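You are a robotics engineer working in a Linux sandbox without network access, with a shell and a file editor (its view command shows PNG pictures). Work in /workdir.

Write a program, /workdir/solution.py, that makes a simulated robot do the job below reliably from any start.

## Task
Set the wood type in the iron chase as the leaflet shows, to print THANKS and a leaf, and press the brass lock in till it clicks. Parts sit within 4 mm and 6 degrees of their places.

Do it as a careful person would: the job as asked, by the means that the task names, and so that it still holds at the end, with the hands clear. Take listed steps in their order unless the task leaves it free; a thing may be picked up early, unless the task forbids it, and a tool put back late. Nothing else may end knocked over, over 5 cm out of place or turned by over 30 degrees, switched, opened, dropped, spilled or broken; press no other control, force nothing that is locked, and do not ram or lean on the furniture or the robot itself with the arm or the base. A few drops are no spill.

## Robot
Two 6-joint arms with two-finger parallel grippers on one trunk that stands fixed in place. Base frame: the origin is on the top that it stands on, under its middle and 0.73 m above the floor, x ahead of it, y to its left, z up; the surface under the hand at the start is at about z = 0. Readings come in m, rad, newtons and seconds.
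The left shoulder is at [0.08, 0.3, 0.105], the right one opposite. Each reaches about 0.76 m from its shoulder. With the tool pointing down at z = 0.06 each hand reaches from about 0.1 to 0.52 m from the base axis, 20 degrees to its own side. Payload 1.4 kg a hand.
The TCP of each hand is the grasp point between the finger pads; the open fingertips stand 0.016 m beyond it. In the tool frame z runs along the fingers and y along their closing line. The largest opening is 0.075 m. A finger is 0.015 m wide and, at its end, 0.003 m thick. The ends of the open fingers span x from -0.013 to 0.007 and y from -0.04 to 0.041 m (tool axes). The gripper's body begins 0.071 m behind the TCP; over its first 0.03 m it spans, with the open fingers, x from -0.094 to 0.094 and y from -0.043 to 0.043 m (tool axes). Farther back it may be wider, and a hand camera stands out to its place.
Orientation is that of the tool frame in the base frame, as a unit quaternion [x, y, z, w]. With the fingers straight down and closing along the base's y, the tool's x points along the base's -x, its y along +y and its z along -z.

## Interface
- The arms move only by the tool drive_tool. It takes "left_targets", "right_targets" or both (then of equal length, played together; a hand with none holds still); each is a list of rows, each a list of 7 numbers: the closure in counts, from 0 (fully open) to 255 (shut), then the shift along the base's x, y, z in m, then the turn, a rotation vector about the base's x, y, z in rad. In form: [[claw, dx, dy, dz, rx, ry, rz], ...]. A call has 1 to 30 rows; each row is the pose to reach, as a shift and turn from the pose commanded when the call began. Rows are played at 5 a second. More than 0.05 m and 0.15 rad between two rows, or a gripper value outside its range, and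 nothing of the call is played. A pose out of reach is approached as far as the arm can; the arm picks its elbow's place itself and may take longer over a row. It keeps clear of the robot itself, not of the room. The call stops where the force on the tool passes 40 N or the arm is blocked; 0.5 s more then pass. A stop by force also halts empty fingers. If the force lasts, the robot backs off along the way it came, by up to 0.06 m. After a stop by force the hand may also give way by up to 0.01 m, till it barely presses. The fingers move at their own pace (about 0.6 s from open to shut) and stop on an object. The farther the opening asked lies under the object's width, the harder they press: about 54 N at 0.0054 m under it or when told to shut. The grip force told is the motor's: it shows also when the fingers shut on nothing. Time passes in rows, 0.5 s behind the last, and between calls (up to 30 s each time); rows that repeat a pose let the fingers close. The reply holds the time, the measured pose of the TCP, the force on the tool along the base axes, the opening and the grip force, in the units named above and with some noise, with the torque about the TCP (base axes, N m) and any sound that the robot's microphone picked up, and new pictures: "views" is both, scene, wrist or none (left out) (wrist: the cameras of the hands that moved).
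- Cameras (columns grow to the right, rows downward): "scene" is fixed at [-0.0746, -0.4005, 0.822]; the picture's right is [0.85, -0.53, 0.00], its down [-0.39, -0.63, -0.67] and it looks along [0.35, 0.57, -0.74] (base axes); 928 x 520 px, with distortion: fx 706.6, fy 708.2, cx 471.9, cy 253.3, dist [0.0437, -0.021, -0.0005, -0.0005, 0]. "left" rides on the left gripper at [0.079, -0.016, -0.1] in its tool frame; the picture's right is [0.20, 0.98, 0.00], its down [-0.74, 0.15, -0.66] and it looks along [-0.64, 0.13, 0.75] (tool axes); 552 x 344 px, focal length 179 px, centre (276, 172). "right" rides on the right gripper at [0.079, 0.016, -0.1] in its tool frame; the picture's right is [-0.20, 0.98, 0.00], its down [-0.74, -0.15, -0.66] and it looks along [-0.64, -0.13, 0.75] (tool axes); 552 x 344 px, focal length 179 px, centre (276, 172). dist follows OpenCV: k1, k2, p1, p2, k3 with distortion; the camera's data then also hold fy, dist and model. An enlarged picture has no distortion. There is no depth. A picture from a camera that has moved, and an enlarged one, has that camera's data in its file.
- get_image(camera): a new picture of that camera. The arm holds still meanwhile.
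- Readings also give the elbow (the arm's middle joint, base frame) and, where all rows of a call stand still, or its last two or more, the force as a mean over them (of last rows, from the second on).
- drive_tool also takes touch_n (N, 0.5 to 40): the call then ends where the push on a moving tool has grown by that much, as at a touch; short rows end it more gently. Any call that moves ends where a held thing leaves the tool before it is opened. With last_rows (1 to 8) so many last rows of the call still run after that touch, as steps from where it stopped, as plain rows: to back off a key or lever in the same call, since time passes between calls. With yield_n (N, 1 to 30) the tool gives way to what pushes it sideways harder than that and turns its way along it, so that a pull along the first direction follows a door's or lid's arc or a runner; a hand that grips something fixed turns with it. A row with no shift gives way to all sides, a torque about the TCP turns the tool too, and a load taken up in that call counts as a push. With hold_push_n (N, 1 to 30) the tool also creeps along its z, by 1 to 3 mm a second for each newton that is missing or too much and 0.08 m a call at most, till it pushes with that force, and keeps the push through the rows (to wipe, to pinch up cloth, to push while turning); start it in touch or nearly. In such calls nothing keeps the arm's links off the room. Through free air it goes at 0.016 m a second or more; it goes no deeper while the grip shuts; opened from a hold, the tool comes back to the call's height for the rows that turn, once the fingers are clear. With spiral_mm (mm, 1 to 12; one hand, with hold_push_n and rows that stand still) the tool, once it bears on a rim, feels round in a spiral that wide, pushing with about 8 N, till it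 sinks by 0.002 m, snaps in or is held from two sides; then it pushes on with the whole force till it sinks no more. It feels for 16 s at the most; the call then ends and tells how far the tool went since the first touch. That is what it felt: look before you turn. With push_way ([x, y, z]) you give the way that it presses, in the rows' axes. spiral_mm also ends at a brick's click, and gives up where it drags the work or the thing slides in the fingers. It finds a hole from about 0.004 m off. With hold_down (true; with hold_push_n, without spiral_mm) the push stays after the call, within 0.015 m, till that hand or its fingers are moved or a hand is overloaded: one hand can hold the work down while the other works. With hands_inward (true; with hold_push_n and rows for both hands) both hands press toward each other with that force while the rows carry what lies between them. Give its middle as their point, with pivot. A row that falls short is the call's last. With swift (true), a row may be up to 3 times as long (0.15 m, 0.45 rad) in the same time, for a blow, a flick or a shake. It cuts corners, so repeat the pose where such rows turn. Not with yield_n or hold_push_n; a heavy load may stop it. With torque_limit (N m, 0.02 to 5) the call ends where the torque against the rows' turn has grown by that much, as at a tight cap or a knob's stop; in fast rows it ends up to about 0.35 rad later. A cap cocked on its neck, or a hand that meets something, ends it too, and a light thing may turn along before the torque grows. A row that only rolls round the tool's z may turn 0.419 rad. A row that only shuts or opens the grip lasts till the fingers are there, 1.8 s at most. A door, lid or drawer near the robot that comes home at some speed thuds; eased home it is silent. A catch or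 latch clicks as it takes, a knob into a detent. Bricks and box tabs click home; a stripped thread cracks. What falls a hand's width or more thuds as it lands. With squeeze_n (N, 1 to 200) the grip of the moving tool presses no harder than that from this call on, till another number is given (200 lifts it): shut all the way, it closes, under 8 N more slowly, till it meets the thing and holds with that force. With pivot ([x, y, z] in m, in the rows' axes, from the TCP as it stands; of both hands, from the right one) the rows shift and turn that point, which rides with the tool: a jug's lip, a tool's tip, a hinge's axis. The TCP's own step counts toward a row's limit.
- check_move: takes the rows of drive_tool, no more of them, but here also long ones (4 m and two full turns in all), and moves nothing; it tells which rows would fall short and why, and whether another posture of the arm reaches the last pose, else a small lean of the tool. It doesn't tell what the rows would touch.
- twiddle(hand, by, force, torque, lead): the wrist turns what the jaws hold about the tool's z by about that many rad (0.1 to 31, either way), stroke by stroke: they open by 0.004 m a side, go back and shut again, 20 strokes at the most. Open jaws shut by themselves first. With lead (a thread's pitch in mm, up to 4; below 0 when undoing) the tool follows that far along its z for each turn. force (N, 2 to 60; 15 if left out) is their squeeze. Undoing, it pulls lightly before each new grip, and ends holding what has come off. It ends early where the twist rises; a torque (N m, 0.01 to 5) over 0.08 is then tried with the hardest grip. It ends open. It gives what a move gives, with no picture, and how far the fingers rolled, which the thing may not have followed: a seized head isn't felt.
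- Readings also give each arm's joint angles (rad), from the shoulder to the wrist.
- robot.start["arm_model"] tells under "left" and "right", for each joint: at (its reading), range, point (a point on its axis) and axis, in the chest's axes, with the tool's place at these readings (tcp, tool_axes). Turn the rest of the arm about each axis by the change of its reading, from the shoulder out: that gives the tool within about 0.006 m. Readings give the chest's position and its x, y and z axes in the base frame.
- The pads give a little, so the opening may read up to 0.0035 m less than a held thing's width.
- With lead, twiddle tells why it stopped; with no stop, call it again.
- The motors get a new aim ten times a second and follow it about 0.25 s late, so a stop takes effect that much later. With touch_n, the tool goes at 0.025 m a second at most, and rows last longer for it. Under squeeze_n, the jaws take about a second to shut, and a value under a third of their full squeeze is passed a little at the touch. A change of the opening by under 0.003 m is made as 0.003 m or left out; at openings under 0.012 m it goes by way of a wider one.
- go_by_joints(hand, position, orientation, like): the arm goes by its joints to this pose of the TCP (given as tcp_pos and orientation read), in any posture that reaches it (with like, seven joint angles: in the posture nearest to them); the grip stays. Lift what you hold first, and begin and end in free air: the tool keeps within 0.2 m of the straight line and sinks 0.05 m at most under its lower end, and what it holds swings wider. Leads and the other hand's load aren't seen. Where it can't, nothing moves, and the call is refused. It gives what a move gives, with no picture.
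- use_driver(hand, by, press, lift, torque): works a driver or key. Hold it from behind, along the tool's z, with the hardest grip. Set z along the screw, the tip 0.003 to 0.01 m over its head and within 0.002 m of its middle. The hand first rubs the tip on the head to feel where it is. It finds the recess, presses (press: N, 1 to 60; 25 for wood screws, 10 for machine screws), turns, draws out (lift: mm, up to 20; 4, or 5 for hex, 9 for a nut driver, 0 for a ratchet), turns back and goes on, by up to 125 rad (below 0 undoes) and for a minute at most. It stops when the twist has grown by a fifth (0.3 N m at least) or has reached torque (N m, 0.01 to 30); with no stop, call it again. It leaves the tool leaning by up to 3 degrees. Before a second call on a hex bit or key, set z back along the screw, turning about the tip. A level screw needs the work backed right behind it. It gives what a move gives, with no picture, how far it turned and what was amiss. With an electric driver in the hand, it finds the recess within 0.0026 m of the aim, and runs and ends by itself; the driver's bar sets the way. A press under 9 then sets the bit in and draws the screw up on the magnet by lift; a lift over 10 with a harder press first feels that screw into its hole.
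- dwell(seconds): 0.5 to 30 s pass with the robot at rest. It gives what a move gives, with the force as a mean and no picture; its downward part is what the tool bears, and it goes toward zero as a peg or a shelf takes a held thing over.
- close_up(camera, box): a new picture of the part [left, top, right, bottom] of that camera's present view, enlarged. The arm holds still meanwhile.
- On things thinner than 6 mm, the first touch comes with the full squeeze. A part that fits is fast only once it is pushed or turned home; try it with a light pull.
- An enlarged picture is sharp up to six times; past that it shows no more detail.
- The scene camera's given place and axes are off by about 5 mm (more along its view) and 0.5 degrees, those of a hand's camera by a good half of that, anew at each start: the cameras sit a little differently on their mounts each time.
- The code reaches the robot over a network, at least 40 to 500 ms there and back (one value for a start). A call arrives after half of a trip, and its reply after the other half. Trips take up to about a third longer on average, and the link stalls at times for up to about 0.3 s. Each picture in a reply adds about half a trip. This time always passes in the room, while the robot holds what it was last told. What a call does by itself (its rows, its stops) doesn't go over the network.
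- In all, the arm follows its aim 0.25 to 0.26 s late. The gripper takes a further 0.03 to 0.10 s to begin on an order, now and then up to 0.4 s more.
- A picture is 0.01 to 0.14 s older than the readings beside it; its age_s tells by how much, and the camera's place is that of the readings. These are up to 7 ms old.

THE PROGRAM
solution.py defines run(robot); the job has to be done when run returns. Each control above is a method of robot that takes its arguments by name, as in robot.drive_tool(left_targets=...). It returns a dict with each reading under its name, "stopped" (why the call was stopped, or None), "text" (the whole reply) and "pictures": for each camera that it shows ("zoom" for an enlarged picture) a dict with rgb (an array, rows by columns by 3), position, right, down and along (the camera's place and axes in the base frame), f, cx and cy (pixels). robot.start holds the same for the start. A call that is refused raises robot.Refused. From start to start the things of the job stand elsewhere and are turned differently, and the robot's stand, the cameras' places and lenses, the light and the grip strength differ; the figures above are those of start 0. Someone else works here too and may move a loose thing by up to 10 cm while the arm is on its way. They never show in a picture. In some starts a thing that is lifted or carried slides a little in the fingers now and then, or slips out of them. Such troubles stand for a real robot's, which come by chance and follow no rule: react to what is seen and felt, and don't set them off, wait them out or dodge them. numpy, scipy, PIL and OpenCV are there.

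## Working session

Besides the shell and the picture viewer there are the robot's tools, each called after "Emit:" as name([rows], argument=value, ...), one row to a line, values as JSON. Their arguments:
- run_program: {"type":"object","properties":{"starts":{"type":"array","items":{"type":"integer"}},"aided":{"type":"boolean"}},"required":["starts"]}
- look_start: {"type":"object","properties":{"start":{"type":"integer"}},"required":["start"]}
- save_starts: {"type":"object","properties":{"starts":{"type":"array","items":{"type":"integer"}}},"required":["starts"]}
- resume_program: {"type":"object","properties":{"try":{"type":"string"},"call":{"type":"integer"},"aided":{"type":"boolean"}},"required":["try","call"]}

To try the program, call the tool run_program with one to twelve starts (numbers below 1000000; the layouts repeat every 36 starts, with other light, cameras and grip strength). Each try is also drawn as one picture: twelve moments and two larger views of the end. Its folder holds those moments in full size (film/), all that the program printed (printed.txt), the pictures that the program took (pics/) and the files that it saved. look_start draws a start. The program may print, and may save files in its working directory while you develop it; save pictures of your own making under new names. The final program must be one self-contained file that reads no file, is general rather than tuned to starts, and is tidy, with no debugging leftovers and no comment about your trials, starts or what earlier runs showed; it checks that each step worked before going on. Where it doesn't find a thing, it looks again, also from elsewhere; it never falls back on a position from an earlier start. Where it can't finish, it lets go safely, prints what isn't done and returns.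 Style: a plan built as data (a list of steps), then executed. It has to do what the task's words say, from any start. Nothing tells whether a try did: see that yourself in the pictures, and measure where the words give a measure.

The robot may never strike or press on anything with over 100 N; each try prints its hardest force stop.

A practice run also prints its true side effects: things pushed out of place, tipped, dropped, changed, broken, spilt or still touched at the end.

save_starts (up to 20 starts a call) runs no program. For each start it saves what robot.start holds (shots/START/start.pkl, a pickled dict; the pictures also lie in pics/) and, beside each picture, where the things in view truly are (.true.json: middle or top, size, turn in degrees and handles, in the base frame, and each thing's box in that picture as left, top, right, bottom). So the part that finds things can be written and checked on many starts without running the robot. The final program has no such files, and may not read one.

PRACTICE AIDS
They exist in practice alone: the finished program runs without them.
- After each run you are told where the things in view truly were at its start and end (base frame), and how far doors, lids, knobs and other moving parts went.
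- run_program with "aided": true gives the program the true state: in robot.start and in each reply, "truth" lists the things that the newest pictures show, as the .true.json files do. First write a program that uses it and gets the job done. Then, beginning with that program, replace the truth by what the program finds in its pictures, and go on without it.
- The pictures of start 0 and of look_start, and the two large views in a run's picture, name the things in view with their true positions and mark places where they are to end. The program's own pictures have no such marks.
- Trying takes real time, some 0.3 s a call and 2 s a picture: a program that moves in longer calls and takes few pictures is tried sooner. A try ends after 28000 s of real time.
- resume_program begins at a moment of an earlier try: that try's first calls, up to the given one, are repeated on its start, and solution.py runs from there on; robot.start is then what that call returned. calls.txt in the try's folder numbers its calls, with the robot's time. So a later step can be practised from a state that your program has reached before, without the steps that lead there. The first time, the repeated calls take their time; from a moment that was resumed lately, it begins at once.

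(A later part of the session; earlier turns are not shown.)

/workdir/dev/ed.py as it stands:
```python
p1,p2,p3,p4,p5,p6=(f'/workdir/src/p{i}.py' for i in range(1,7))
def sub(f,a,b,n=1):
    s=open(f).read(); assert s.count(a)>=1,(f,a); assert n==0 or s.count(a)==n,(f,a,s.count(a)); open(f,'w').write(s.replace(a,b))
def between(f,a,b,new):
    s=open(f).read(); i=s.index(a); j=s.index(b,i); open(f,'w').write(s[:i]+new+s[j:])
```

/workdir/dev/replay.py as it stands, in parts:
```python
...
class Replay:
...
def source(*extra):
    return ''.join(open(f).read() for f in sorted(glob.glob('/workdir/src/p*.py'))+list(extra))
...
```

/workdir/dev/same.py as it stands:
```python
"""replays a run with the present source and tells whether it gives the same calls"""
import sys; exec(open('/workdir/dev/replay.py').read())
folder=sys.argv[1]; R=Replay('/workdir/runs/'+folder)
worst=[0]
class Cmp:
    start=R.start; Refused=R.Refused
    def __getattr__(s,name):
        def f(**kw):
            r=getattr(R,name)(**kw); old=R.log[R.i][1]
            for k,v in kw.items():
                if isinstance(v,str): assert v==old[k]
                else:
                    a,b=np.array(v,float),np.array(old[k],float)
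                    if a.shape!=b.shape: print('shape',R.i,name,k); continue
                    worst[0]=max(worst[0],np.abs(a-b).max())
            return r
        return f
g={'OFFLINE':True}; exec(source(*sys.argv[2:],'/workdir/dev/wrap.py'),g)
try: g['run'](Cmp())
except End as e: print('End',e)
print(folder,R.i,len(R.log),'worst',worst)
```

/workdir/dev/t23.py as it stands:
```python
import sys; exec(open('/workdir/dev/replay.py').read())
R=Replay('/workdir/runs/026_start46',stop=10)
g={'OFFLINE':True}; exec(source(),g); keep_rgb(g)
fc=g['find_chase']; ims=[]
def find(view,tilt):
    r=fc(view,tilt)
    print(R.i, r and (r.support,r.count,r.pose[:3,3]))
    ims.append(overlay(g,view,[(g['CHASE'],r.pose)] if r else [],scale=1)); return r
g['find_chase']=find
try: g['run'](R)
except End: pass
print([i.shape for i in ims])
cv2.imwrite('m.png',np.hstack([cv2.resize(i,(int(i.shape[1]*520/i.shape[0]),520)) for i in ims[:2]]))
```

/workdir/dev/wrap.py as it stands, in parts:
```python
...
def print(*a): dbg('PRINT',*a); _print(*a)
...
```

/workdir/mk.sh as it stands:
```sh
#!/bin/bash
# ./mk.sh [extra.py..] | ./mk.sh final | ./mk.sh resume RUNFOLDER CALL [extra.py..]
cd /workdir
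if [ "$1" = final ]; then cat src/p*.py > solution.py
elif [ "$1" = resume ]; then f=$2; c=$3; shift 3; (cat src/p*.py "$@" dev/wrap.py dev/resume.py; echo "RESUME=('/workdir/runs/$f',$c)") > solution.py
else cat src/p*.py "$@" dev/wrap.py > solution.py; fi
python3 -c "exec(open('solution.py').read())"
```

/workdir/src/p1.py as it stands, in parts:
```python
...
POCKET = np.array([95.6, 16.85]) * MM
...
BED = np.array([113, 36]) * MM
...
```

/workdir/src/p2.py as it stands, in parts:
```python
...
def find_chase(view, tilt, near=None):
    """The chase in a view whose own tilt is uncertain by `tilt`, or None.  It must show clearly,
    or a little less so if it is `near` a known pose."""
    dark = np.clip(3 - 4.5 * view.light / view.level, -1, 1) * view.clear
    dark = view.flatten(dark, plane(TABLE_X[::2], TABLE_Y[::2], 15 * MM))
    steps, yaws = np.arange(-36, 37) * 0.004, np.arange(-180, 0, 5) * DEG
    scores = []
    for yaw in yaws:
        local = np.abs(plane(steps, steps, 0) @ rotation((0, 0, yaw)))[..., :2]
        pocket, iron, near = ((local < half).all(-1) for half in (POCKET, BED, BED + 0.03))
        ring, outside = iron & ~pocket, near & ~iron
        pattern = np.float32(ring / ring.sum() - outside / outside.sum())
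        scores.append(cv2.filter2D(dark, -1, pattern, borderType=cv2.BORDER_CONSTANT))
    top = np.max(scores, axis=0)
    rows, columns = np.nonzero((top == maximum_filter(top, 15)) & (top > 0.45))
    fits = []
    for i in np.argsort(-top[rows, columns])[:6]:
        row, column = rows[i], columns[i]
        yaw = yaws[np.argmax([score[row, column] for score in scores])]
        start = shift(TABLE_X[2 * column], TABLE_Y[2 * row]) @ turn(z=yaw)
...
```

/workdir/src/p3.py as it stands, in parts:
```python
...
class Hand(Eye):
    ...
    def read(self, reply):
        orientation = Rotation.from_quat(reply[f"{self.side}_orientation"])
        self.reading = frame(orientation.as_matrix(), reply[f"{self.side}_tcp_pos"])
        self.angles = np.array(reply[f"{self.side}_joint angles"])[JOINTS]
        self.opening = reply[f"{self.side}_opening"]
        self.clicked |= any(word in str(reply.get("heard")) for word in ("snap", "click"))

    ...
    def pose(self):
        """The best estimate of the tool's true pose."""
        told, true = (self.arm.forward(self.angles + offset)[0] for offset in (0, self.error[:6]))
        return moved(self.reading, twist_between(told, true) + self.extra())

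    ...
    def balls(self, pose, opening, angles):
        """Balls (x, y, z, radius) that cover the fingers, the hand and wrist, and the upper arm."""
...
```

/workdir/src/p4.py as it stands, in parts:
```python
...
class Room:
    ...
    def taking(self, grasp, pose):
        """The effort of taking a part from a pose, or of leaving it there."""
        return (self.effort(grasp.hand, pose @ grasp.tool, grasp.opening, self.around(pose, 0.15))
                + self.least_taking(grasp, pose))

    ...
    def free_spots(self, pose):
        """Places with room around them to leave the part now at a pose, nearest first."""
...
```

Emit:
run_program(starts=[46,82,118,154,89,88], aided=true)

```text
start 46: the program ran to its end; ended at 412 s after 247 calls; force stops 0; side effects: none; picture: runs/027_start46/film.png
truly, at the start (base frame, m): leaf block middle [0.061, 0.65, 0.012], turned 7.0 degrees; letter s block middle [0.367, 0.486, 0.012], turned 115.0 degrees; letter k block middle [0.218, 0.451, 0.012], turned -155.0 degrees; letter n block middle [0.311, 0.35, 0.012], turned 19.0 degrees; letter a block middle [0.326, 0.229, 0.012], turned -111.0 degrees; letter h block middle [0.366, 0.635, 0.012], turned -44.0 degrees; brass lock middle [0.128, 0.251, 0.011], turned -158.0 degrees; leaf pane middle [0.43, -0.264, 0.01], turned -93.0 degrees; leaf pane middle [0.295, -0.276, 0.01], turned 38.0 degrees; leaf pane middle [0.429, 0.172, 0.01], turned 134.0 degrees; leaf pane middle [0.295, 0.165, 0.01], turned 91.0 degrees; thanks type leaflet middle [0.539, 0.491, 0.133], turned -79.0 degrees; leaf pane middle [0.194, -0.258, 0.01], turned -94.0 degrees; leaf pane middle [0.43, 0.093, 0.01], turned 35.0 degrees; leaf pane middle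 [0.315, 0.093, 0.01], turned -165.0 degrees; leaf frame middle [0.31, -0.092, 0.006], turned -90.0 degrees
truly, at the end (base frame, m): leaf block middle [0.061, 0.65, 0.012], turned 7.0 degrees; letter s block middle [0.367, 0.486, 0.012], turned 115.0 degrees; letter k block middle [0.218, 0.451, 0.012], turned -155.0 degrees; letter n block middle [0.311, 0.35, 0.012], turned 19.0 degrees; letter a block middle [0.326, 0.229, 0.012], turned -111.0 degrees; letter h block middle [0.366, 0.635, 0.012], turned -44.0 degrees; letter t block middle [0.169, 0.622, 0.012], turned 142.0 degrees; brass lock middle [0.128, 0.251, 0.011], turned -158.0 degrees; leaf pane middle [0.295, -0.276, 0.01], turned 38.0 degrees; leaf pane middle [0.194, -0.258, 0.01], turned -94.0 degrees; leaf pane middle [0.295, 0.165, 0.01], turned 91.0 degrees; leaf pane middle [0.187, 0.159, 0.01], turned 89.0 degrees; leaf pane middle [0.43, -0.264, 0.01], turned -93.0 degrees; iron chase middle [0.29, 0.51, 0.012], turned -90.0 degrees; leaf frame middle [0.31, -0.092, 0.006], turned -90.0 degrees; leaf pane middle [0.315, 0.093, 0.01], turned -165.0 degrees
survey: the chase was not seen from anywhere; trying again
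survey: the chase was not seen from anywhere; trying again
Stopped: the chase was not seen from anywhere. Not done: survey, set leaf, set S, set K, set N, set A, set H, set T, proofread, set lock, press lock, inspect.

start 82: the program ran to its end; ended at 432 s after 253 calls; force stops 0; side effects: none; picture: runs/027_start82/film.png
truly, at the start (base frame, m): leaf block middle [0.061, 0.65, 0.012], turned 7.0 degrees; letter s block middle [0.367, 0.486, 0.012], turned 115.0 degrees; letter k block middle [0.218, 0.451, 0.012], turned -155.0 degrees; letter n block middle [0.311, 0.35, 0.012], turned 19.0 degrees; letter a block middle [0.326, 0.229, 0.012], turned -111.0 degrees; letter h block middle [0.366, 0.635, 0.012], turned -44.0 degrees; letter t block middle [0.169, 0.622, 0.012], turned 142.0 degrees; leaf pane middle [0.43, -0.264, 0.01], turned -93.0 degrees; leaf pane middle [0.295, -0.276, 0.01], turned 38.0 degrees; leaf pane middle [0.429, 0.172, 0.01], turned 134.0 degrees; leaf pane middle [0.295, 0.165, 0.01], turned 91.0 degrees; thanks type leaflet middle [0.539, 0.491, 0.133], turned -79.0 degrees; leaf pane middle [0.194, -0.258, 0.01], turned -94.0 degrees; leaf pane middle [0.43, 0.093, 0.01], turned 35.0 degrees; leaf pane middle [0.315, 0.093, 0.01], turned -165.0 degrees; leaf frame middle [0.31, -0.092, 0.006], turned -90.0 degrees
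truly, at the end (base frame, m): leaf block middle [0.061, 0.65, 0.012], turned 7.0 degrees; letter s block middle [0.367, 0.486, 0.012], turned 115.0 degrees; letter k block middle [0.218, 0.451, 0.012], turned -155.0 degrees; letter n block middle [0.311, 0.35, 0.012], turned 19.0 degrees; letter a block middle [0.326, 0.229, 0.012], turned -111.0 degrees; letter h block middle [0.366, 0.635, 0.012], turned -44.0 degrees; letter t block middle [0.169, 0.622, 0.012], turned 142.0 degrees; leaf pane middle [0.295, -0.276, 0.01], turned 38.0 degrees; leaf pane middle [0.194, -0.258, 0.01], turned -94.0 degrees; leaf pane middle [0.295, 0.165, 0.01], turned 91.0 degrees; leaf pane middle [0.187, 0.159, 0.01], turned 89.0 degrees; leaf pane middle [0.43, -0.264, 0.01], turned -93.0 degrees; iron chase middle [0.29, 0.51, 0.012], turned -90.0 degrees; leaf frame middle [0.31, -0.092, 0.006], turned -90.0 degrees; leaf pane middle [0.315, 0.093, 0.01], turned -165.0 degrees; leaf pane middle [0.429, 0.172, 0.01], turned 134.0 degrees
survey: the chase was not seen from anywhere; trying again
survey: the chase was not seen from anywhere; trying again
Stopped: the chase was not seen from anywhere. Not done: survey, set leaf, set S, set K, set N, set A, set H, set T, proofread, set lock, press lock, inspect.

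start 118: the program ran to its end; ended at 369 s after 251 calls; force stops 0; side effects: none; picture: runs/027_start118/film.png
truly, at the start (base frame, m): leaf block middle [0.061, 0.65, 0.012], turned 7.0 degrees; letter s block middle [0.367, 0.486, 0.012], turned 115.0 degrees; letter k block middle [0.218, 0.451, 0.012], turned -155.0 degrees; letter n block middle [0.311, 0.35, 0.012], turned 19.0 degrees; letter a block middle [0.326, 0.229, 0.012], turned -111.0 degrees; letter h block middle [0.366, 0.635, 0.012], turned -44.0 degrees; brass lock middle [0.128, 0.251, 0.011], turned -158.0 degrees; leaf pane middle [0.43, -0.264, 0.01], turned -93.0 degrees; leaf pane middle [0.295, -0.276, 0.01], turned 38.0 degrees; leaf pane middle [0.429, 0.172, 0.01], turned 134.0 degrees; leaf pane middle [0.295, 0.165, 0.01], turned 91.0 degrees; thanks type leaflet middle [0.539, 0.491, 0.133], turned -79.0 degrees; leaf pane middle [0.43, 0.093, 0.01], turned 35.0 degrees; leaf pane middle [0.315, 0.093, 0.01], turned -165.0 degrees; leaf frame middle [0.31, -0.092, 0.006], turned -90.0 degrees; large silicone mat middle [0.31, -0.09, 0.001], turned -90.0 degrees
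truly, at the end (base frame, m): leaf block middle [0.061, 0.65, 0.012], turned 7.0 degrees; letter s block middle [0.367, 0.486, 0.012], turned 115.0 degrees; letter k block middle [0.218, 0.451, 0.012], turned -155.0 degrees; letter n block middle [0.311, 0.35, 0.012], turned 19.0 degrees; letter a block middle [0.326, 0.229, 0.012], turned -111.0 degrees; letter h block middle [0.366, 0.635, 0.012], turned -44.0 degrees; brass lock middle [0.128, 0.251, 0.011], turned -158.0 degrees; leaf pane middle [0.295, -0.276, 0.01], turned 38.0 degrees; leaf pane middle [0.194, -0.258, 0.01], turned -94.0 degrees; leaf pane middle [0.295, 0.165, 0.01], turned 91.0 degrees; leaf pane middle [0.187, 0.159, 0.01], turned 89.0 degrees; leaf pane middle [0.43, -0.264, 0.01], turned -93.0 degrees; iron chase middle [0.29, 0.51, 0.012], turned -90.0 degrees; leaf frame middle [0.31, -0.092, 0.006], turned -90.0 degrees; leaf pane middle [0.315, 0.093, 0.01], turned -165.0 degrees; leaf pane middle [0.429, 0.172, 0.01], turned 134.0 degrees
survey: the chase was not seen from anywhere; trying again
survey: the chase was not seen from anywhere; trying again
Stopped: the chase was not seen from anywhere. Not done: survey, set leaf, set S, set K, set N, set A, set H, set T, proofread, set lock, press lock, inspect.

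start 154: the program ran to its end; ended at 437 s after 259 calls; force stops 0; side effects: none; picture: runs/027_start154/film.png
truly, at the start (base frame, m): leaf block middle [0.061, 0.65, 0.012], turned 7.0 degrees; letter s block middle [0.367, 0.486, 0.012], turned 115.0 degrees; letter k block middle [0.218, 0.451, 0.012], turned -155.0 degrees; letter n block middle [0.311, 0.35, 0.012], turned 19.0 degrees; letter a block middle [0.326, 0.229, 0.012], turned -111.0 degrees; letter h block middle [0.366, 0.635, 0.012], turned -44.0 degrees; letter t block middle [0.169, 0.622, 0.012], turned 142.0 degrees; leaf pane middle [0.43, -0.264, 0.01], turned -93.0 degrees; leaf pane middle [0.295, -0.276, 0.01], turned 38.0 degrees; leaf pane middle [0.429, 0.172, 0.01], turned 134.0 degrees; leaf pane middle [0.295, 0.165, 0.01], turned 91.0 degrees; thanks type leaflet middle [0.539, 0.491, 0.133], turned -79.0 degrees; leaf pane middle [0.194, -0.258, 0.01], turned -94.0 degrees; leaf pane middle [0.43, 0.093, 0.01], turned 35.0 degrees; leaf pane middle [0.315, 0.093, 0.01], turned -165.0 degrees; leaf frame middle [0.31, -0.092, 0.006], turned -90.0 degrees
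truly, at the end (base frame, m): leaf block middle [0.061, 0.65, 0.012], turned 7.0 degrees; letter s block middle [0.367, 0.486, 0.012], turned 115.0 degrees; letter k block middle [0.218, 0.451, 0.012], turned -155.0 degrees; letter n block middle [0.311, 0.35, 0.012], turned 19.0 degrees; letter a block middle [0.326, 0.229, 0.012], turned -111.0 degrees; letter h block middle [0.366, 0.635, 0.012], turned -44.0 degrees; letter t block middle [0.169, 0.622, 0.012], turned 142.0 degrees; leaf pane middle [0.295, -0.276, 0.01], turned 38.0 degrees; leaf pane middle [0.194, -0.258, 0.01], turned -94.0 degrees; leaf pane middle [0.295, 0.165, 0.01], turned 91.0 degrees; leaf pane middle [0.187, 0.159, 0.01], turned 89.0 degrees; leaf pane middle [0.43, -0.264, 0.01], turned -93.0 degrees; iron chase middle [0.29, 0.51, 0.012], turned -90.0 degrees; leaf frame middle [0.31, -0.092, 0.006], turned -90.0 degrees; leaf pane middle [0.315, 0.093, 0.01], turned -165.0 degrees; large silicone mat middle [0.31, -0.09, 0.001], turned -90.0 degrees
survey: the chase was not seen from anywhere; trying again
survey: the chase was not seen from anywhere; trying again
Stopped: the chase was not seen from anywhere. Not done: survey, set leaf, set S, set K, set N, set A, set H, set T, proofread, set lock, press lock, inspect.

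start 89: the program ran to its end; ended at 469 s after 258 calls; force stops 0; side effects: none; picture: runs/027_start89/film.png
truly, at the start (base frame, m): leaf block middle [0.401, 0.269, 0.012], turned -90.0 degrees; letter s block middle [0.294, -0.132, 0.012], turned -37.0 degrees; letter k block middle [0.27, 0.162, 0.012], turned 152.0 degrees; letter n block middle [0.167, -0.121, 0.012], turned -156.0 degrees; letter a block middle [0.397, -0.088, 0.012], turned 175.0 degrees; letter h block middle [0.193, -0.037, 0.012], turned -95.0 degrees; letter t block middle [0.415, 0.014, 0.012], turned 118.0 degrees; brass lock middle [0.176, 0.326, 0.011], turned 36.0 degrees; leaf pane middle [0.365, -0.307, 0.01], turned -165.0 degrees; leaf pane middle [0.48, -0.307, 0.01], turned 35.0 degrees; leaf pane middle [0.345, -0.235, 0.01], turned 91.0 degrees; leaf pane middle [0.479, -0.228, 0.01], turned 134.0 degrees; leaf pane middle [0.25, -0.329, 0.01], turned 74.0 degrees; leaf pane middle [0.237, -0.241, 0.01], turned 89.0 degrees; iron chase middle [0.34, 0.11, 0.012], turned -90.0 degrees; thanks type leaflet middle [0.581, 0.154, 0.133], turned -96.0 degrees
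truly, at the end (base frame, m): leaf block middle [0.401, 0.269, 0.012], turned -90.0 degrees; letter s block middle [0.294, -0.132, 0.012], turned -37.0 degrees; letter k block middle [0.27, 0.162, 0.012], turned 152.0 degrees; letter n block middle [0.167, -0.121, 0.012], turned -156.0 degrees; letter a block middle [0.397, -0.088, 0.012], turned 175.0 degrees; letter h block middle [0.193, -0.037, 0.012], turned -95.0 degrees; letter t block middle [0.415, 0.014, 0.012], turned 118.0 degrees; brass lock middle [0.176, 0.326, 0.011], turned 36.0 degrees; leaf pane middle [0.25, -0.329, 0.01], turned 74.0 degrees; leaf pane middle [0.237, -0.241, 0.01], turned 89.0 degrees; leaf pane middle [0.365, -0.307, 0.01], turned -165.0 degrees; leaf pane middle [0.345, -0.235, 0.01], turned 91.0 degrees; iron chase middle [0.34, 0.11, 0.012], turned -90.0 degrees; large silicone mat middle [0.36, -0.49, 0.001], turned -90.0 degrees; leaf frame middle [0.36, -0.492, 0.006], turned -90.0 degrees; leaf pane middle [0.48, -0.307, 0.01], turned 35.0 degrees
survey: the chase was not seen from anywhere; trying again
survey: the chase was not seen from anywhere; trying again
Stopped: the chase was not seen from anywhere. Not done: survey, set leaf, set S, set K, set N, set A, set H, set T, proofread, set lock, press lock, inspect.

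start 88: the program ran to its end; ended at 383 s after 278 calls; force stops 0; side effects: none; picture: runs/027_start88/film.png
truly, at the start (base frame, m): leaf block middle [0.226, 0.326, 0.012], turned 162.0 degrees; letter s block middle [0.311, -0.164, 0.012], turned -163.0 degrees; letter k block middle [0.389, 0.38, 0.012], turned 40.0 degrees; letter n block middle [0.205, 0.073, 0.012], turned 27.0 degrees; letter a block middle [0.126, -0.069, 0.012], turned 164.0 degrees; letter h block middle [0.101, 0.151, 0.012], turned 173.0 degrees; letter t block middle [0.221, 0.205, 0.012], turned 70.0 degrees; brass lock middle [0.261, -0.101, 0.011], turned -154.0 degrees; leaf pane middle [0.365, -0.307, 0.01], turned -165.0 degrees; leaf pane middle [0.48, -0.307, 0.01], turned 35.0 degrees; leaf pane middle [0.345, -0.235, 0.01], turned 91.0 degrees; leaf pane middle [0.479, -0.228, 0.01], turned 134.0 degrees; thanks type leaflet middle [0.535, 0.126, 0.133], turned -85.0 degrees; iron chase middle [0.34, 0.11, 0.012], turned -90.0 degrees; large silicone mat middle [0.36, -0.49, 0.001], turned -90.0 degrees; leaf frame middle [0.36, -0.492, 0.006], turned -90.0 degrees
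truly, at the end (base frame, m): leaf block middle [0.226, 0.326, 0.012], turned 162.0 degrees; letter s block middle [0.311, -0.164, 0.012], turned -163.0 degrees; letter k block middle [0.389, 0.38, 0.012], turned 40.0 degrees; letter n block middle [0.205, 0.073, 0.012], turned 27.0 degrees; letter a block middle [0.126, -0.069, 0.012], turned 164.0 degrees; letter h block middle [0.101, 0.151, 0.012], turned 173.0 degrees; letter t block middle [0.221, 0.205, 0.012], turned 70.0 degrees; brass lock middle [0.261, -0.101, 0.011], turned -154.0 degrees; leaf pane middle [0.25, -0.329, 0.01], turned 74.0 degrees; leaf pane middle [0.237, -0.241, 0.01], turned 89.0 degrees; leaf pane middle [0.365, -0.307, 0.01], turned -165.0 degrees; leaf pane middle [0.345, -0.235, 0.01], turned 91.0 degrees; iron chase middle [0.34, 0.11, 0.012], turned -90.0 degrees; large silicone mat middle [0.36, -0.49, 0.001], turned -90.0 degrees; leaf frame middle [0.36, -0.492, 0.006], turned -90.0 degrees; leaf pane middle [0.48, -0.307, 0.01], turned 35.0 degrees
survey: the chase was not seen from anywhere; trying again
survey: the chase was not seen from anywhere; trying again
Stopped: the chase was not seen from anywhere. Not done: survey, set leaf, set S, set K, set N, set A, set H, set T, proofread, set lock, press lock, inspect.
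```

```bash
cd /workdir && head -8 runs/027_start88/dbg.txt | cut -c1-200; grep -n "def find_chase" -A36 src/p2.py | tail -22
```

```text
[5] study scene  reg False chase None leaflet None walls [] []
[10] study right (316,-46,111 -35d t179) reg False chase None leaflet None walls [] []
[11] study scene  reg False chase None leaflet None walls [] []
[16] study right (340,-225,108 145d t180) reg False chase None leaflet None walls [] []
[17] study scene  reg False chase None leaflet None walls [] []
[22] study right (171,115,112 -5d t180) reg False chase None leaflet None walls [] []
[23] study scene  reg False chase None leaflet None walls [] []
[29] study left (353,302,111 -130d t179) reg False chase None leaflet None walls [] []
367-    fits = []
368-    for i in np.argsort(-top[rows, columns])[:6]:
369-        row, column = rows[i], columns[i]
370-        yaw = yaws[np.argmax([score[row, column] for score in scores])]
371-        start = shift(TABLE_X[2 * column], TABLE_Y[2 * row]) @ turn(z=yaw)
372-        swing = lever(start[:3, 3] - view.eye)
373-        covariance = (swing @ spread((tilt, tilt, 1e-4), 1e-4) @ swing.T
374-                      + spread((0.2 * DEG, 0.2 * DEG, 3 * DEG), (7 * MM, 7 * MM, 4 * MM)))
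375-        covariance[3:5, :] *= 0.5
376-        covariance[:, 3:5] *= 0.5
377-        covariance[3:5, 3:5] += np.eye(2) * (6 * MM) ** 2
378-        pose = search(view, CHASE, start, covariance, width=3 * MM)
379-        fits.append(fit(view, CHASE, pose, 4 * covariance, reaches=(5, 4, 3, 2.5)))
380-    if near is None:
381-        fits = [found for found in fits if found.support > 0.8 and found.count > 300]
382-    else:
383-        fits = [found for found in fits if found.support > 0.7 and found.count > 150
384-                and apart(found.pose, near) < 0.13]
385-    return max(fits, key=lambda found: found.support, default=None)
386-
387-
388-def find_wall(view, chase, side):
```

```bash
cd /workdir && cat > /tmp/e.py <<'E'
exec(open('/workdir/dev/ed.py').read())
sub(p2,'''        pocket, iron, near = ((local < half).all(-1) for half in (POCKET, BED, BED + 0.03))
        ring, outside = iron & ~pocket, near & ~iron
''','''        pocket, iron, around = ((local < half).all(-1) for half in (POCKET, BED, BED + 0.03))
        ring, outside = iron & ~pocket, around & ~iron
''')
E
python3 /tmp/e.py; ./mk.sh; python3 dev/same.py 025_start50 & python3 dev/same.py 025_start42; wait; python3 dev/t23.py
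```

```text
The type is set and the lock has clicked home.
025_start50 392 393 worst [0]
The type is set and the lock has clicked home.
025_start42 392 393 worst [0]
Stopped: find() takes 2 positional arguments but 3 were given. Not done: survey, set leaf, set S, set K, set N, set A, set H, set T, proofread, set lock, press lock, inspect.
[]Traceback (most recent call last):
  File "/workdir/dev/t23.py", line 13, in <module>
    cv2.imwrite('m.png',np.hstack([cv2.resize(i,(int(i.shape[1]*520/i.shape[0]),520)) for i in ims[:2]]))
                        ~~~~~~~~~^^^^^^^^^^^^^^^^^^^^^^^^^^^^^^^^^^^^^^^^^^^^^^^^^^^^^^^^^^^^^^^^^^^^^^^
    return _nx.concatenate(arrs, 1, dtype=dtype, casting=casting)
           ~~~~~~~~~~~~~~~^^^^^^^^^^^^^^^^^^^^^^^^^^^^^^^^^^^^^^^
ValueError: need at least one array to concatenate
```

Emit:
run_program(starts=[46,82,118,89], aided=true)

```text
start 46: the program ran to its end; ended at 565 s after 376 calls; force stops 0; side effects: none; picture: runs/028_start46/film.png
truly, at the start (base frame, m): leaf block middle [0.061, 0.65, 0.012], turned 7.0 degrees; letter s block middle [0.367, 0.486, 0.012], turned 115.0 degrees; letter k block middle [0.218, 0.451, 0.012], turned -155.0 degrees; letter n block middle [0.311, 0.35, 0.012], turned 19.0 degrees; letter a block middle [0.326, 0.229, 0.012], turned -111.0 degrees; letter h block middle [0.366, 0.635, 0.012], turned -44.0 degrees; brass lock middle [0.128, 0.251, 0.011], turned -158.0 degrees; leaf pane middle [0.43, -0.264, 0.01], turned -93.0 degrees; leaf pane middle [0.295, -0.276, 0.01], turned 38.0 degrees; leaf pane middle [0.429, 0.172, 0.01], turned 134.0 degrees; leaf pane middle [0.295, 0.165, 0.01], turned 91.0 degrees; thanks type leaflet middle [0.539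, 0.491, 0.133], turned -79.0 degrees; leaf pane middle [0.194, -0.258, 0.01], turned -94.0 degrees; leaf pane middle [0.43, 0.093, 0.01], turned 35.0 degrees; leaf pane middle [0.315, 0.093, 0.01], turned -165.0 degrees; leaf frame middle [0.31, -0.092, 0.006], turned -90.0 degrees
truly, at the end (base frame, m): leaf block middle [0.29, 0.59, 0.024], turned -90.0 degrees; letter s block middle [0.29, 0.565, 0.024], turned 90.0 degrees; letter k block middle [0.289, 0.544, 0.024], turned -90.0 degrees; letter n block middle [0.29, 0.521, 0.024], turned 90.0 degrees; letter a block middle [0.29, 0.496, 0.024], turned -90.0 degrees; letter h block middle [0.29, 0.472, 0.024], turned -90.0 degrees; letter t block middle [0.29, 0.449, 0.024], turned -90.0 degrees; brass lock middle [0.128, 0.251, 0.011], turned -158.0 degrees; leaf pane middle [0.295, -0.276, 0.01], turned 38.0 degrees; leaf pane middle [0.194, -0.258, 0.01], turned -94.0 degrees; leaf pane middle [0.295, 0.165, 0.01], turned 91.0 degrees; leaf pane middle [0.187, 0.159, 0.01], turned 89.0 degrees; leaf pane middle [0.43, -0.264, 0.01], turned -93.0 degrees; iron chase middle [0.29, 0.51, 0.012], turned -90.0 degrees; leaf frame middle [0.31, -0.092, 0.006], turned -90.0 degrees; leaf pane middle [0.315, 0.093, 0.01], turned -165.0 degrees
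N: the N is no longer at (0.306, 0.354, 0.000); trying again
lock: there is less room around the lock than it seemed; trying again
lock: there is no free place to put the lock down; trying again
lock: there is no free place to put the lock down; trying again
lock: there is no free place to put the lock down; trying again
lock: there is no free place to put the lock down; trying again
lock: there is no free place to put the lock down; trying again
lock: there is no free place to put the lock down; trying again
lock: there is no free place to put the lock down; trying again
set: the lock could not be taken; trying again
lock: there is no free place to put the lock down; trying again
lock: there is no free place to put the lock down; trying again
lock: there is no free place to put the lock down; trying again
lock: there is no free place to put the lock down; trying again
lock: there is no free place to put the lock down; trying again
lock: there is no free place to put the lock down; trying again
lock: there is no free place to put the lock down; trying again
lock: there is no free place to put the lock down; trying again
set: the lock could not be taken; trying again
lock: there is no free place to put the lock down; trying again
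lock: there is no free place to put the lock down; trying again
lock: there is no free place to put the lock down; trying again
lock: there is no free place to put the lock down; trying again
lock: there is no free place to put the lock down; trying again
lock: there is no free place to put the lock down; trying again
lock: there is no free place to put the lock down; trying again
lock: there is no free place to put the lock down; trying again
Stopped: the lock could not be taken. Not done: set lock, press lock, inspect.

start 82: the program ran to its end; ended at 578 s after 451 calls; force stops 0; side effects: none; picture: runs/028_start82/film.png
truly, at the start (base frame, m): leaf block middle [0.061, 0.65, 0.012], turned 7.0 degrees; letter s block middle [0.367, 0.486, 0.012], turned 115.0 degrees; letter k block middle [0.218, 0.451, 0.012], turned -155.0 degrees; letter n block middle [0.311, 0.35, 0.012], turned 19.0 degrees; letter a block middle [0.326, 0.229, 0.012], turned -111.0 degrees; letter h block middle [0.366, 0.635, 0.012], turned -44.0 degrees; letter t block middle [0.169, 0.622, 0.012], turned 142.0 degrees; leaf pane middle [0.43, -0.264, 0.01], turned -93.0 degrees; leaf pane middle [0.295, -0.276, 0.01], turned 38.0 degrees; leaf pane middle [0.429, 0.172, 0.01], turned 134.0 degrees; leaf pane middle [0.295, 0.165, 0.01], turned 91.0 degrees; thanks type leaflet middle [0.539, 0.491, 0.133], turned -79.0 degrees; leaf pane middle [0.194, -0.258, 0.01], turned -94.0 degrees; leaf pane middle [0.43, 0.093, 0.01], turned 35.0 degrees; leaf pane middle [0.315, 0.093, 0.01], turned -165.0 degrees; leaf frame middle [0.31, -0.092, 0.006], turned -90.0 degrees
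truly, at the end (base frame, m): leaf block middle [0.29, 0.59, 0.024], turned -90.0 degrees; letter s block middle [0.29, 0.565, 0.024], turned -90.0 degrees; letter k block middle [0.29, 0.544, 0.024], turned -90.0 degrees; letter n block middle [0.29, 0.521, 0.024], turned 90.0 degrees; letter a block middle [0.29, 0.496, 0.024], turned -90.0 degrees; letter h block middle [0.29, 0.472, 0.024], turned -90.0 degrees; letter t block middle [0.29, 0.45, 0.024], turned -90.0 degrees; brass lock middle [0.29, 0.426, 0.023], turned 90.0 degrees; leaf pane middle [0.295, -0.276, 0.01], turned 38.0 degrees; leaf pane middle [0.194, -0.258, 0.01], turned -94.0 degrees; leaf pane middle [0.295, 0.165, 0.01], turned 91.0 degrees; leaf pane middle [0.187, 0.159, 0.01], turned 89.0 degrees; leaf pane middle [0.43, -0.264, 0.01], turned -93.0 degrees; leaf frame middle [0.31, -0.092, 0.006], turned -90.0 degrees; leaf pane middle [0.315, 0.093, 0.01], turned -165.0 degrees; leaf pane middle [0.429, 0.172, 0.01], turned 134.0 degrees
lock: there is less room around the lock than it seemed; trying again
The type is set and the lock has clicked home.

start 118: the program ran to its end; ended at 495 s after 469 calls; force stops 0; side effects: none; picture: runs/028_start118/film.png
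truly, at the start (base frame, m): leaf block middle [0.061, 0.65, 0.012], turned 7.0 degrees; letter s block middle [0.367, 0.486, 0.012], turned 115.0 degrees; letter k block middle [0.218, 0.451, 0.012], turned -155.0 degrees; letter n block middle [0.311, 0.35, 0.012], turned 19.0 degrees; letter a block middle [0.326, 0.229, 0.012], turned -111.0 degrees; letter h block middle [0.366, 0.635, 0.012], turned -44.0 degrees; brass lock middle [0.128, 0.251, 0.011], turned -158.0 degrees; leaf pane middle [0.43, -0.264, 0.01], turned -93.0 degrees; leaf pane middle [0.295, -0.276, 0.01], turned 38.0 degrees; leaf pane middle [0.429, 0.172, 0.01], turned 134.0 degrees; leaf pane middle [0.295, 0.165, 0.01], turned 91.0 degrees; thanks type leaflet middle [0.539, 0.491, 0.133], turned -79.0 degrees; leaf pane middle [0.43, 0.093, 0.01], turned 35.0 degrees; leaf pane middle [0.315, 0.093, 0.01], turned -165.0 degrees; leaf frame middle [0.31, -0.092, 0.006], turned -90.0 degrees; large silicone mat middle [0.31, -0.09, 0.001], turned -90.0 degrees
truly, at the end (base frame, m): leaf block middle [0.291, 0.59, 0.024], turned -90.0 degrees; letter s block middle [0.29, 0.565, 0.024], turned 90.0 degrees; letter k block middle [0.29, 0.544, 0.024], turned -90.0 degrees; letter n block middle [0.29, 0.521, 0.024], turned 90.0 degrees; letter a block middle [0.29, 0.496, 0.024], turned -90.0 degrees; letter h block middle [0.29, 0.472, 0.024], turned -90.0 degrees; letter t block middle [0.29, 0.449, 0.024], turned -91.0 degrees; brass lock middle [0.29, 0.426, 0.023], turned 90.0 degrees; leaf pane middle [0.295, -0.276, 0.01], turned 38.0 degrees; leaf pane middle [0.194, -0.258, 0.01], turned -94.0 degrees; leaf pane middle [0.295, 0.165, 0.01], turned 91.0 degrees; leaf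 pane middle [0.187, 0.159, 0.01], turned 89.0 degrees; leaf pane middle [0.43, -0.264, 0.01], turned -93.0 degrees; leaf pane middle [0.315, 0.093, 0.01], turned -165.0 degrees; leaf pane middle [0.429, 0.172, 0.01], turned 134.0 degrees; leaf frame middle [0.31, -0.092, 0.006], turned -90.0 degrees
S: the S does not sit as it should; trying again
lock: there is less room around the lock than it seemed; trying again
The type is set and the lock has clicked home.

start 89: the program ran to its end; ended at 761 s after 558 calls; force stops 0; side effects: none; picture: runs/028_start89/film.png
truly, at the start (base frame, m): leaf block middle [0.401, 0.269, 0.012], turned -90.0 degrees; letter s block middle [0.294, -0.132, 0.012], turned -37.0 degrees; letter k block middle [0.27, 0.162, 0.012], turned 152.0 degrees; letter n block middle [0.167, -0.121, 0.012], turned -156.0 degrees; letter a block middle [0.397, -0.088, 0.012], turned 175.0 degrees; letter h block middle [0.193, -0.037, 0.012], turned -95.0 degrees; letter t block middle [0.415, 0.014, 0.012], turned 118.0 degrees; brass lock middle [0.176, 0.326, 0.011], turned 36.0 degrees; leaf pane middle [0.365, -0.307, 0.01], turned -165.0 degrees; leaf pane middle [0.48, -0.307, 0.01], turned 35.0 degrees; leaf pane middle [0.345, -0.235, 0.01], turned 91.0 degrees; leaf pane middle [0.479, -0.228, 0.01], turned 134.0 degrees; leaf pane middle [0.25, -0.329, 0.01], turned 74.0 degrees; leaf pane middle [0.237, -0.241, 0.01], turned 89.0 degrees; iron chase middle [0.34, 0.11, 0.012], turned -90.0 degrees; thanks type leaflet middle [0.581, 0.154, 0.133], turned -96.0 degrees
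truly, at the end (base frame, m): leaf block middle [0.341, 0.19, 0.024], turned -90.0 degrees; letter s block middle [0.341, 0.165, 0.024], turned 90.0 degrees; letter k block middle [0.341, 0.144, 0.024], turned -90.0 degrees; letter n block middle [0.341, 0.121, 0.024], turned 90.0 degrees; letter a block middle [0.34, 0.096, 0.024], turned -90.0 degrees; letter h block middle [0.34, 0.072, 0.024], turned -90.0 degrees; letter t block middle [0.34, 0.05, 0.024], turned -90.0 degrees; brass lock middle [0.34, 0.026, 0.023], turned -90.0 degrees; leaf pane middle [0.25, -0.329, 0.01], turned 74.0 degrees; leaf pane middle [0.237, -0.241, 0.01], turned 89.0 degrees; leaf pane middle [0.365, -0.307, 0.01], turned -165.0 degrees; leaf pane middle [0.345, -0.235, 0.01], turned 91.0 degrees; iron chase middle [0.34, 0.11, 0.012], turned -90.0 degrees; large silicone mat middle [0.36, -0.49, 0.001], turned -90.0 degrees; leaf pane middle [0.48, -0.307, 0.01], turned 35.0 degrees; leaf frame middle [0.36, -0.492, 0.006], turned -90.0 degrees
S: there is less room around the S than it seemed; trying again
T: the T is no longer at (0.413, 0.013, 0.000); trying again
lock: the lock lies otherwise than it seemed; trying again
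lock: the lock lies otherwise than it seemed; trying again
lock: the left arm stopped in row 6 (left hand): the held thing left the tool; the commanded pose is now the measured one; trying again
The type is set and the lock has clicked home.
```

```bash
cd /workdir && grep -E "study|plan lock|id .*lock" runs/028_start46/dbg.txt | cut -c1-190 | awk '!s[substr($0,7)]++' | head -24; echo; grep -E "plan lock" runs/028_start82/dbg.txt runs/028_start118/dbg.txt | cut -c1-190; echo; grep -B12 -A3 "S does not sit" runs/028_start118/dbg.txt | cut -c1-190
```

```text
[5] study scene  reg False chase None leaflet None walls [] []
[9] study left (241,-11,108 120d t179) reg False chase None leaflet None walls [] []
[10] study scene  reg False chase None leaflet None walls [] []
[15] study left (339,226,109 -95d t179) reg True chase (280,512,0 -88d t0) leaflet None walls [] []
[16] study scene  reg True chase (280,512,0 -88d t0) leaflet (438,488,0 12d t0) walls [] [0.33]
[19] study left (226,509,109 -178d t179) reg True chase (280,512,0 -88d t0) leaflet (438,488,0 12d t0) walls [884] [0.33, 0.23]
[21] study left (225,510,108 -178d t178) reg True chase (280,512,0 -88d t0) leaflet (438,488,0 12d t0) walls [882] [0.33, 0.24, 1.0]
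[27] study scene  reg True chase (280,512,0 -88d t0) leaflet (438,488,0 12d t0) walls [882] [0.33, 0.24, 1.0]
[28]   id scene {lock0.91 T0.67} lock:1.00/152 -> lock 0.96 (124,257,-13 23d t1) TRUE lock [128 251  11] -158d t0
[33] study left (205,549,110 -170d t180) reg True chase (280,512,0 -88d t0) leaflet (438,488,0 12d t0) walls [886] [0.33, 0.25, 1.0]
[34] study scene  reg True chase (280,512,0 -88d t0) leaflet (438,488,0 12d t0) walls [886] [0.33, 0.25, 1.0]
[38] study left (191,377,111 -150d t180) reg True chase (280,512,0 -88d t0) leaflet (438,488,0 12d t0) walls [886] [0.33, 0.25, 1.0]
[39]   id left {leaf0.74 lock0.70} leaf:1.00/232 T:0.25/56 -> leaf 0.94 (43,647,0 9d t1) TRUE leaf [ 61 650  12] 7d t0
[168] study left (305,356,70 -158d t180) reg True chase (280,512,0 -88d t0) leaflet (438,488,0 12d t0) walls [886] [0.33, 0.25, 1.0]
[299]   id left {T0.86 lock0.51} T:1.00/230 -> T 0.92 (155,624,1 144d t1) TRUE t [169 622  12] 142d t0
[302]   id left {T0.85 lock0.50} T:0.93/212 -> T 0.90 (156,624,0 144d t1) TRUE t [169 622  12] 142d t0
[344] plan lock (123,245,0 23d t0) left y0 lean38 w32/32 g4 c1.5 e5.2 via (175,338,0 60d t2) cpu 27
[348]   id left {lock0.91} lock:1.00/153 -> lock 0.97 (121,249,-3 23d t0) TRUE lock [128 251  11] -158d t0

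runs/028_start82/dbg.txt:[357] plan lock (129,255,0 21d t0) left y0 lean38 w32/32 g8 c0 e3.8 via (200,369,0 90d t2) cpu 24
runs/028_start82/dbg.txt:[362] plan lock (125,260,0 21d t0) left y0 lean38 w32/32 g4 c3 e5.8 via (200,369,0 90d t2) cpu 24
runs/028_start82/dbg.txt:[385] plan lock (200,367,0 90d t0) left y0 lean0 w32/32 g8 c0 e0.0 via None cpu 25
runs/028_start118/dbg.txt:[372] plan lock (125,261,0 22d t0) left y0 lean38 w32/32 g8 c0 e3.0 via (200,376,0 90d t2) cpu 32
runs/028_start118/dbg.txt:[377] plan lock (121,266,0 22d t0) left y0 lean38 w32/32 g4 c3 e5.7 via (175,351,0 60d t2) cpu 33
runs/028_start118/dbg.txt:[399] plan lock (173,350,0 60d t0) left y0 lean0 w32/32 g8 c0 e0.0 via None cpu 34

[77] plan S (366,502,0 115d t0) left y0 lean0 w32/32 g8 c0 e0.0 via None cpu 19
[81]   id left {S0.78 N0.62} S:1.00/254 -> S 0.93 (366,501,-4 114d t0) TRUE s [367 486  12] 115d t0
[84]   id left {S0.83 N0.62} S:0.99/258 -> S 0.93 (367,501,-1 115d t0) TRUE s [367 486  12] 115d t0
[90]   watch S:0.99/261 LIFTED 0.0311 (367,501,54 115d t0) held [ 0.0 -0.0 -0.1  0.3  0.4 -0.2] lag [-0.5  0.4  0.3]
[94]   watch ch:1.00/287 ch:0.99/182 leaf:0.73/27 inch [ -0.1   0.0  -0.3 -55.3   0.5  54.0] held [ 0.0 -0.0 -0.1  0.3  0.4 -0.2] lag [0.0 0.0 0.0]
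[96]   watch ch:1.00/150 leaf:1.00/30 inch [ -0.5  -0.4  -0.2 -48.0  -2.9  38.8] held [ 0.0  0.0 -0.1  0.3  0.4 -0.2] lag [ 1.6 -1.5  2.2]
[98]   watch ch:0.99/145 leaf:0.97/35 inch [ -0.3   0.1   0.4 -49.5   0.5  36.7] held [ 0.0  0.1 -0.1  0.3  0.4 -0.2] lag [ 1.6 -2.7 -0.7]
[100]   watch ch:0.97/132 leaf:0.86/44 inch [ -0.3  -0.2   0.3 -47.2   0.4  28.9] held [ 0.0  0.1 -0.1  0.3  0.4 -0.2] lag [ 0.6 -2.3  0.5]
[102]   watch ch:1.00/119 leaf:0.84/57 inch [ -0.1   0.1   0.4 -47.2   0.4  19.4] held [ 0.0  0.1 -0.1  0.3  0.4 -0.2] lag [ 0.6 -1.9 -0.8]
[105]   watch ch:1.00/120 leaf:0.87/87 inch [ -0.9  -1.3   0.0 -55.3   0.4  14.9] held [-0.0  0.1 -0.1  0.3  0.4 -0.1] lag [1.1 6.3 0.1]
[108]   watch ch:1.00/111 leaf:0.85/81 inch [ -0.7  -1.6  -0.3 -53.7   0.2  13.3] held [-0.0  0.1 -0.1  0.3  0.4 -0.1] lag [ 1.1  5.5 -3.7]
[114]   faults ['S'] ch:1.00/276 ch:0.96/211 leaf:0.98/144 S:1.00/150 leaf [ 0.8 -0.4 -0.0  0.3 -0.1  1.6] S [-0.6  1.1 -1.9 -5.0 -0.3  1.0]
[114] PRINT S: the S does not sit as it should; trying again
[116] plan S (289,576,12 92d t0) left y0 lean0 w32/32 g8 c0 e0.2 via None cpu 21
[121]   sight ch:1.00/405 S:1.00/155 (289,576,11 92d t1) TRUE leaf [291 590  24] -90d t0
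[123]   sight S:0.98/155 (289,576,11 93d t0) TRUE leaf [291 590  24] -90d t0
```

```bash
cd /workdir
cat > dev/t25.py <<'E'
import sys; exec(open('/workdir/dev/replay.py').read())
R=Replay('/workdir/runs/028_start46')
g={'OFFLINE':True}; exec(source(),g); g['print']=lambda *a:None
Room=g['Room']; so=Room.stopover
def stop(room,grasps,pose):
    try: return so(room,grasps,pose)
    except g['Trouble']:
        st={'chase':room.chase,'leaflet':room.leaflet,'walls':room.walls,'seated':room.seated,'pose':pose,'err':[h.error for h in room.hands],'setbacks':[(h.side,p) for h,p in room.setbacks]}
        pickle.dump(st,open('/tmp/st46.pkl','wb'))
        for e,gr in grasps:
            foot,parting=gr.parting()
            spots=room.free_spots(pose)
            t=[room.taking(gr,s@g['turn'](z=y)@parting) for _,s in spots for y in np.arange(12)*np.pi/6]
            print(e,gr.hand.side,'lean',g['lean_of'](pose@gr.tool)/g['DEG'],'gap',gr.gap,gr.depth,'w',gr.width,'spots',len(spots),'min',min(t),'tilt',g['tilt_of'](parting)/g['DEG'],foot[2,2],'tcp z',(parting@gr.tool)[2,3])
            h=gr.hand; tool=spots[0][1]@parting@gr.tool
            f,w,u=h.balls(tool,gr.opening,h.angles)
            print('  finger z',(f[:,2]-f[:,3]).min(),'wrist z',(w[:-2,2]-w[:-2,3]).min(), pose[:3,3],[h.error[6:8] for h in room.hands])
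        raise End
Room.stopover=stop
try: g['run'](R)
except End: pass
E
python3 dev/t25.py
```

```text
3.0189005887250646 right lean 45.00000000000001 gap 0.008 0.0123 w 0.022 spots 127 min inf tilt 9.000000000000023 1.0 tcp z 0.029907006772482755
  finger z 0.013847661830813495 wrist z 0.04851007872574188 [0.12102468 0.24857587 0.        ] [array([-0.00332558, -0.00491673]), array([0., 0.])]
4.3808368983615775 right lean 45.00000000000001 gap 0.008 0.0095 w 0.022 spots 127 min inf tilt 9.000000000000023 1.0 tcp z 0.03267253412614914
  finger z 0.016613189184479883 wrist z 0.05127560607940827 [0.12102468 0.24857587 0.        ] [array([-0.00332558, -0.00491673]), array([0., 0.])]
4.5355323551909095 right lean 45.00000000000001 gap 0.004 0.0123 w 0.022 spots 127 min inf tilt 9.000000000000023 1.0 tcp z 0.029907006772482755
  finger z 0.013847661830813495 wrist z 0.04851007872574188 [0.12102468 0.24857587 0.        ] [array([-0.00332558, -0.00491673]), array([0., 0.])]
```

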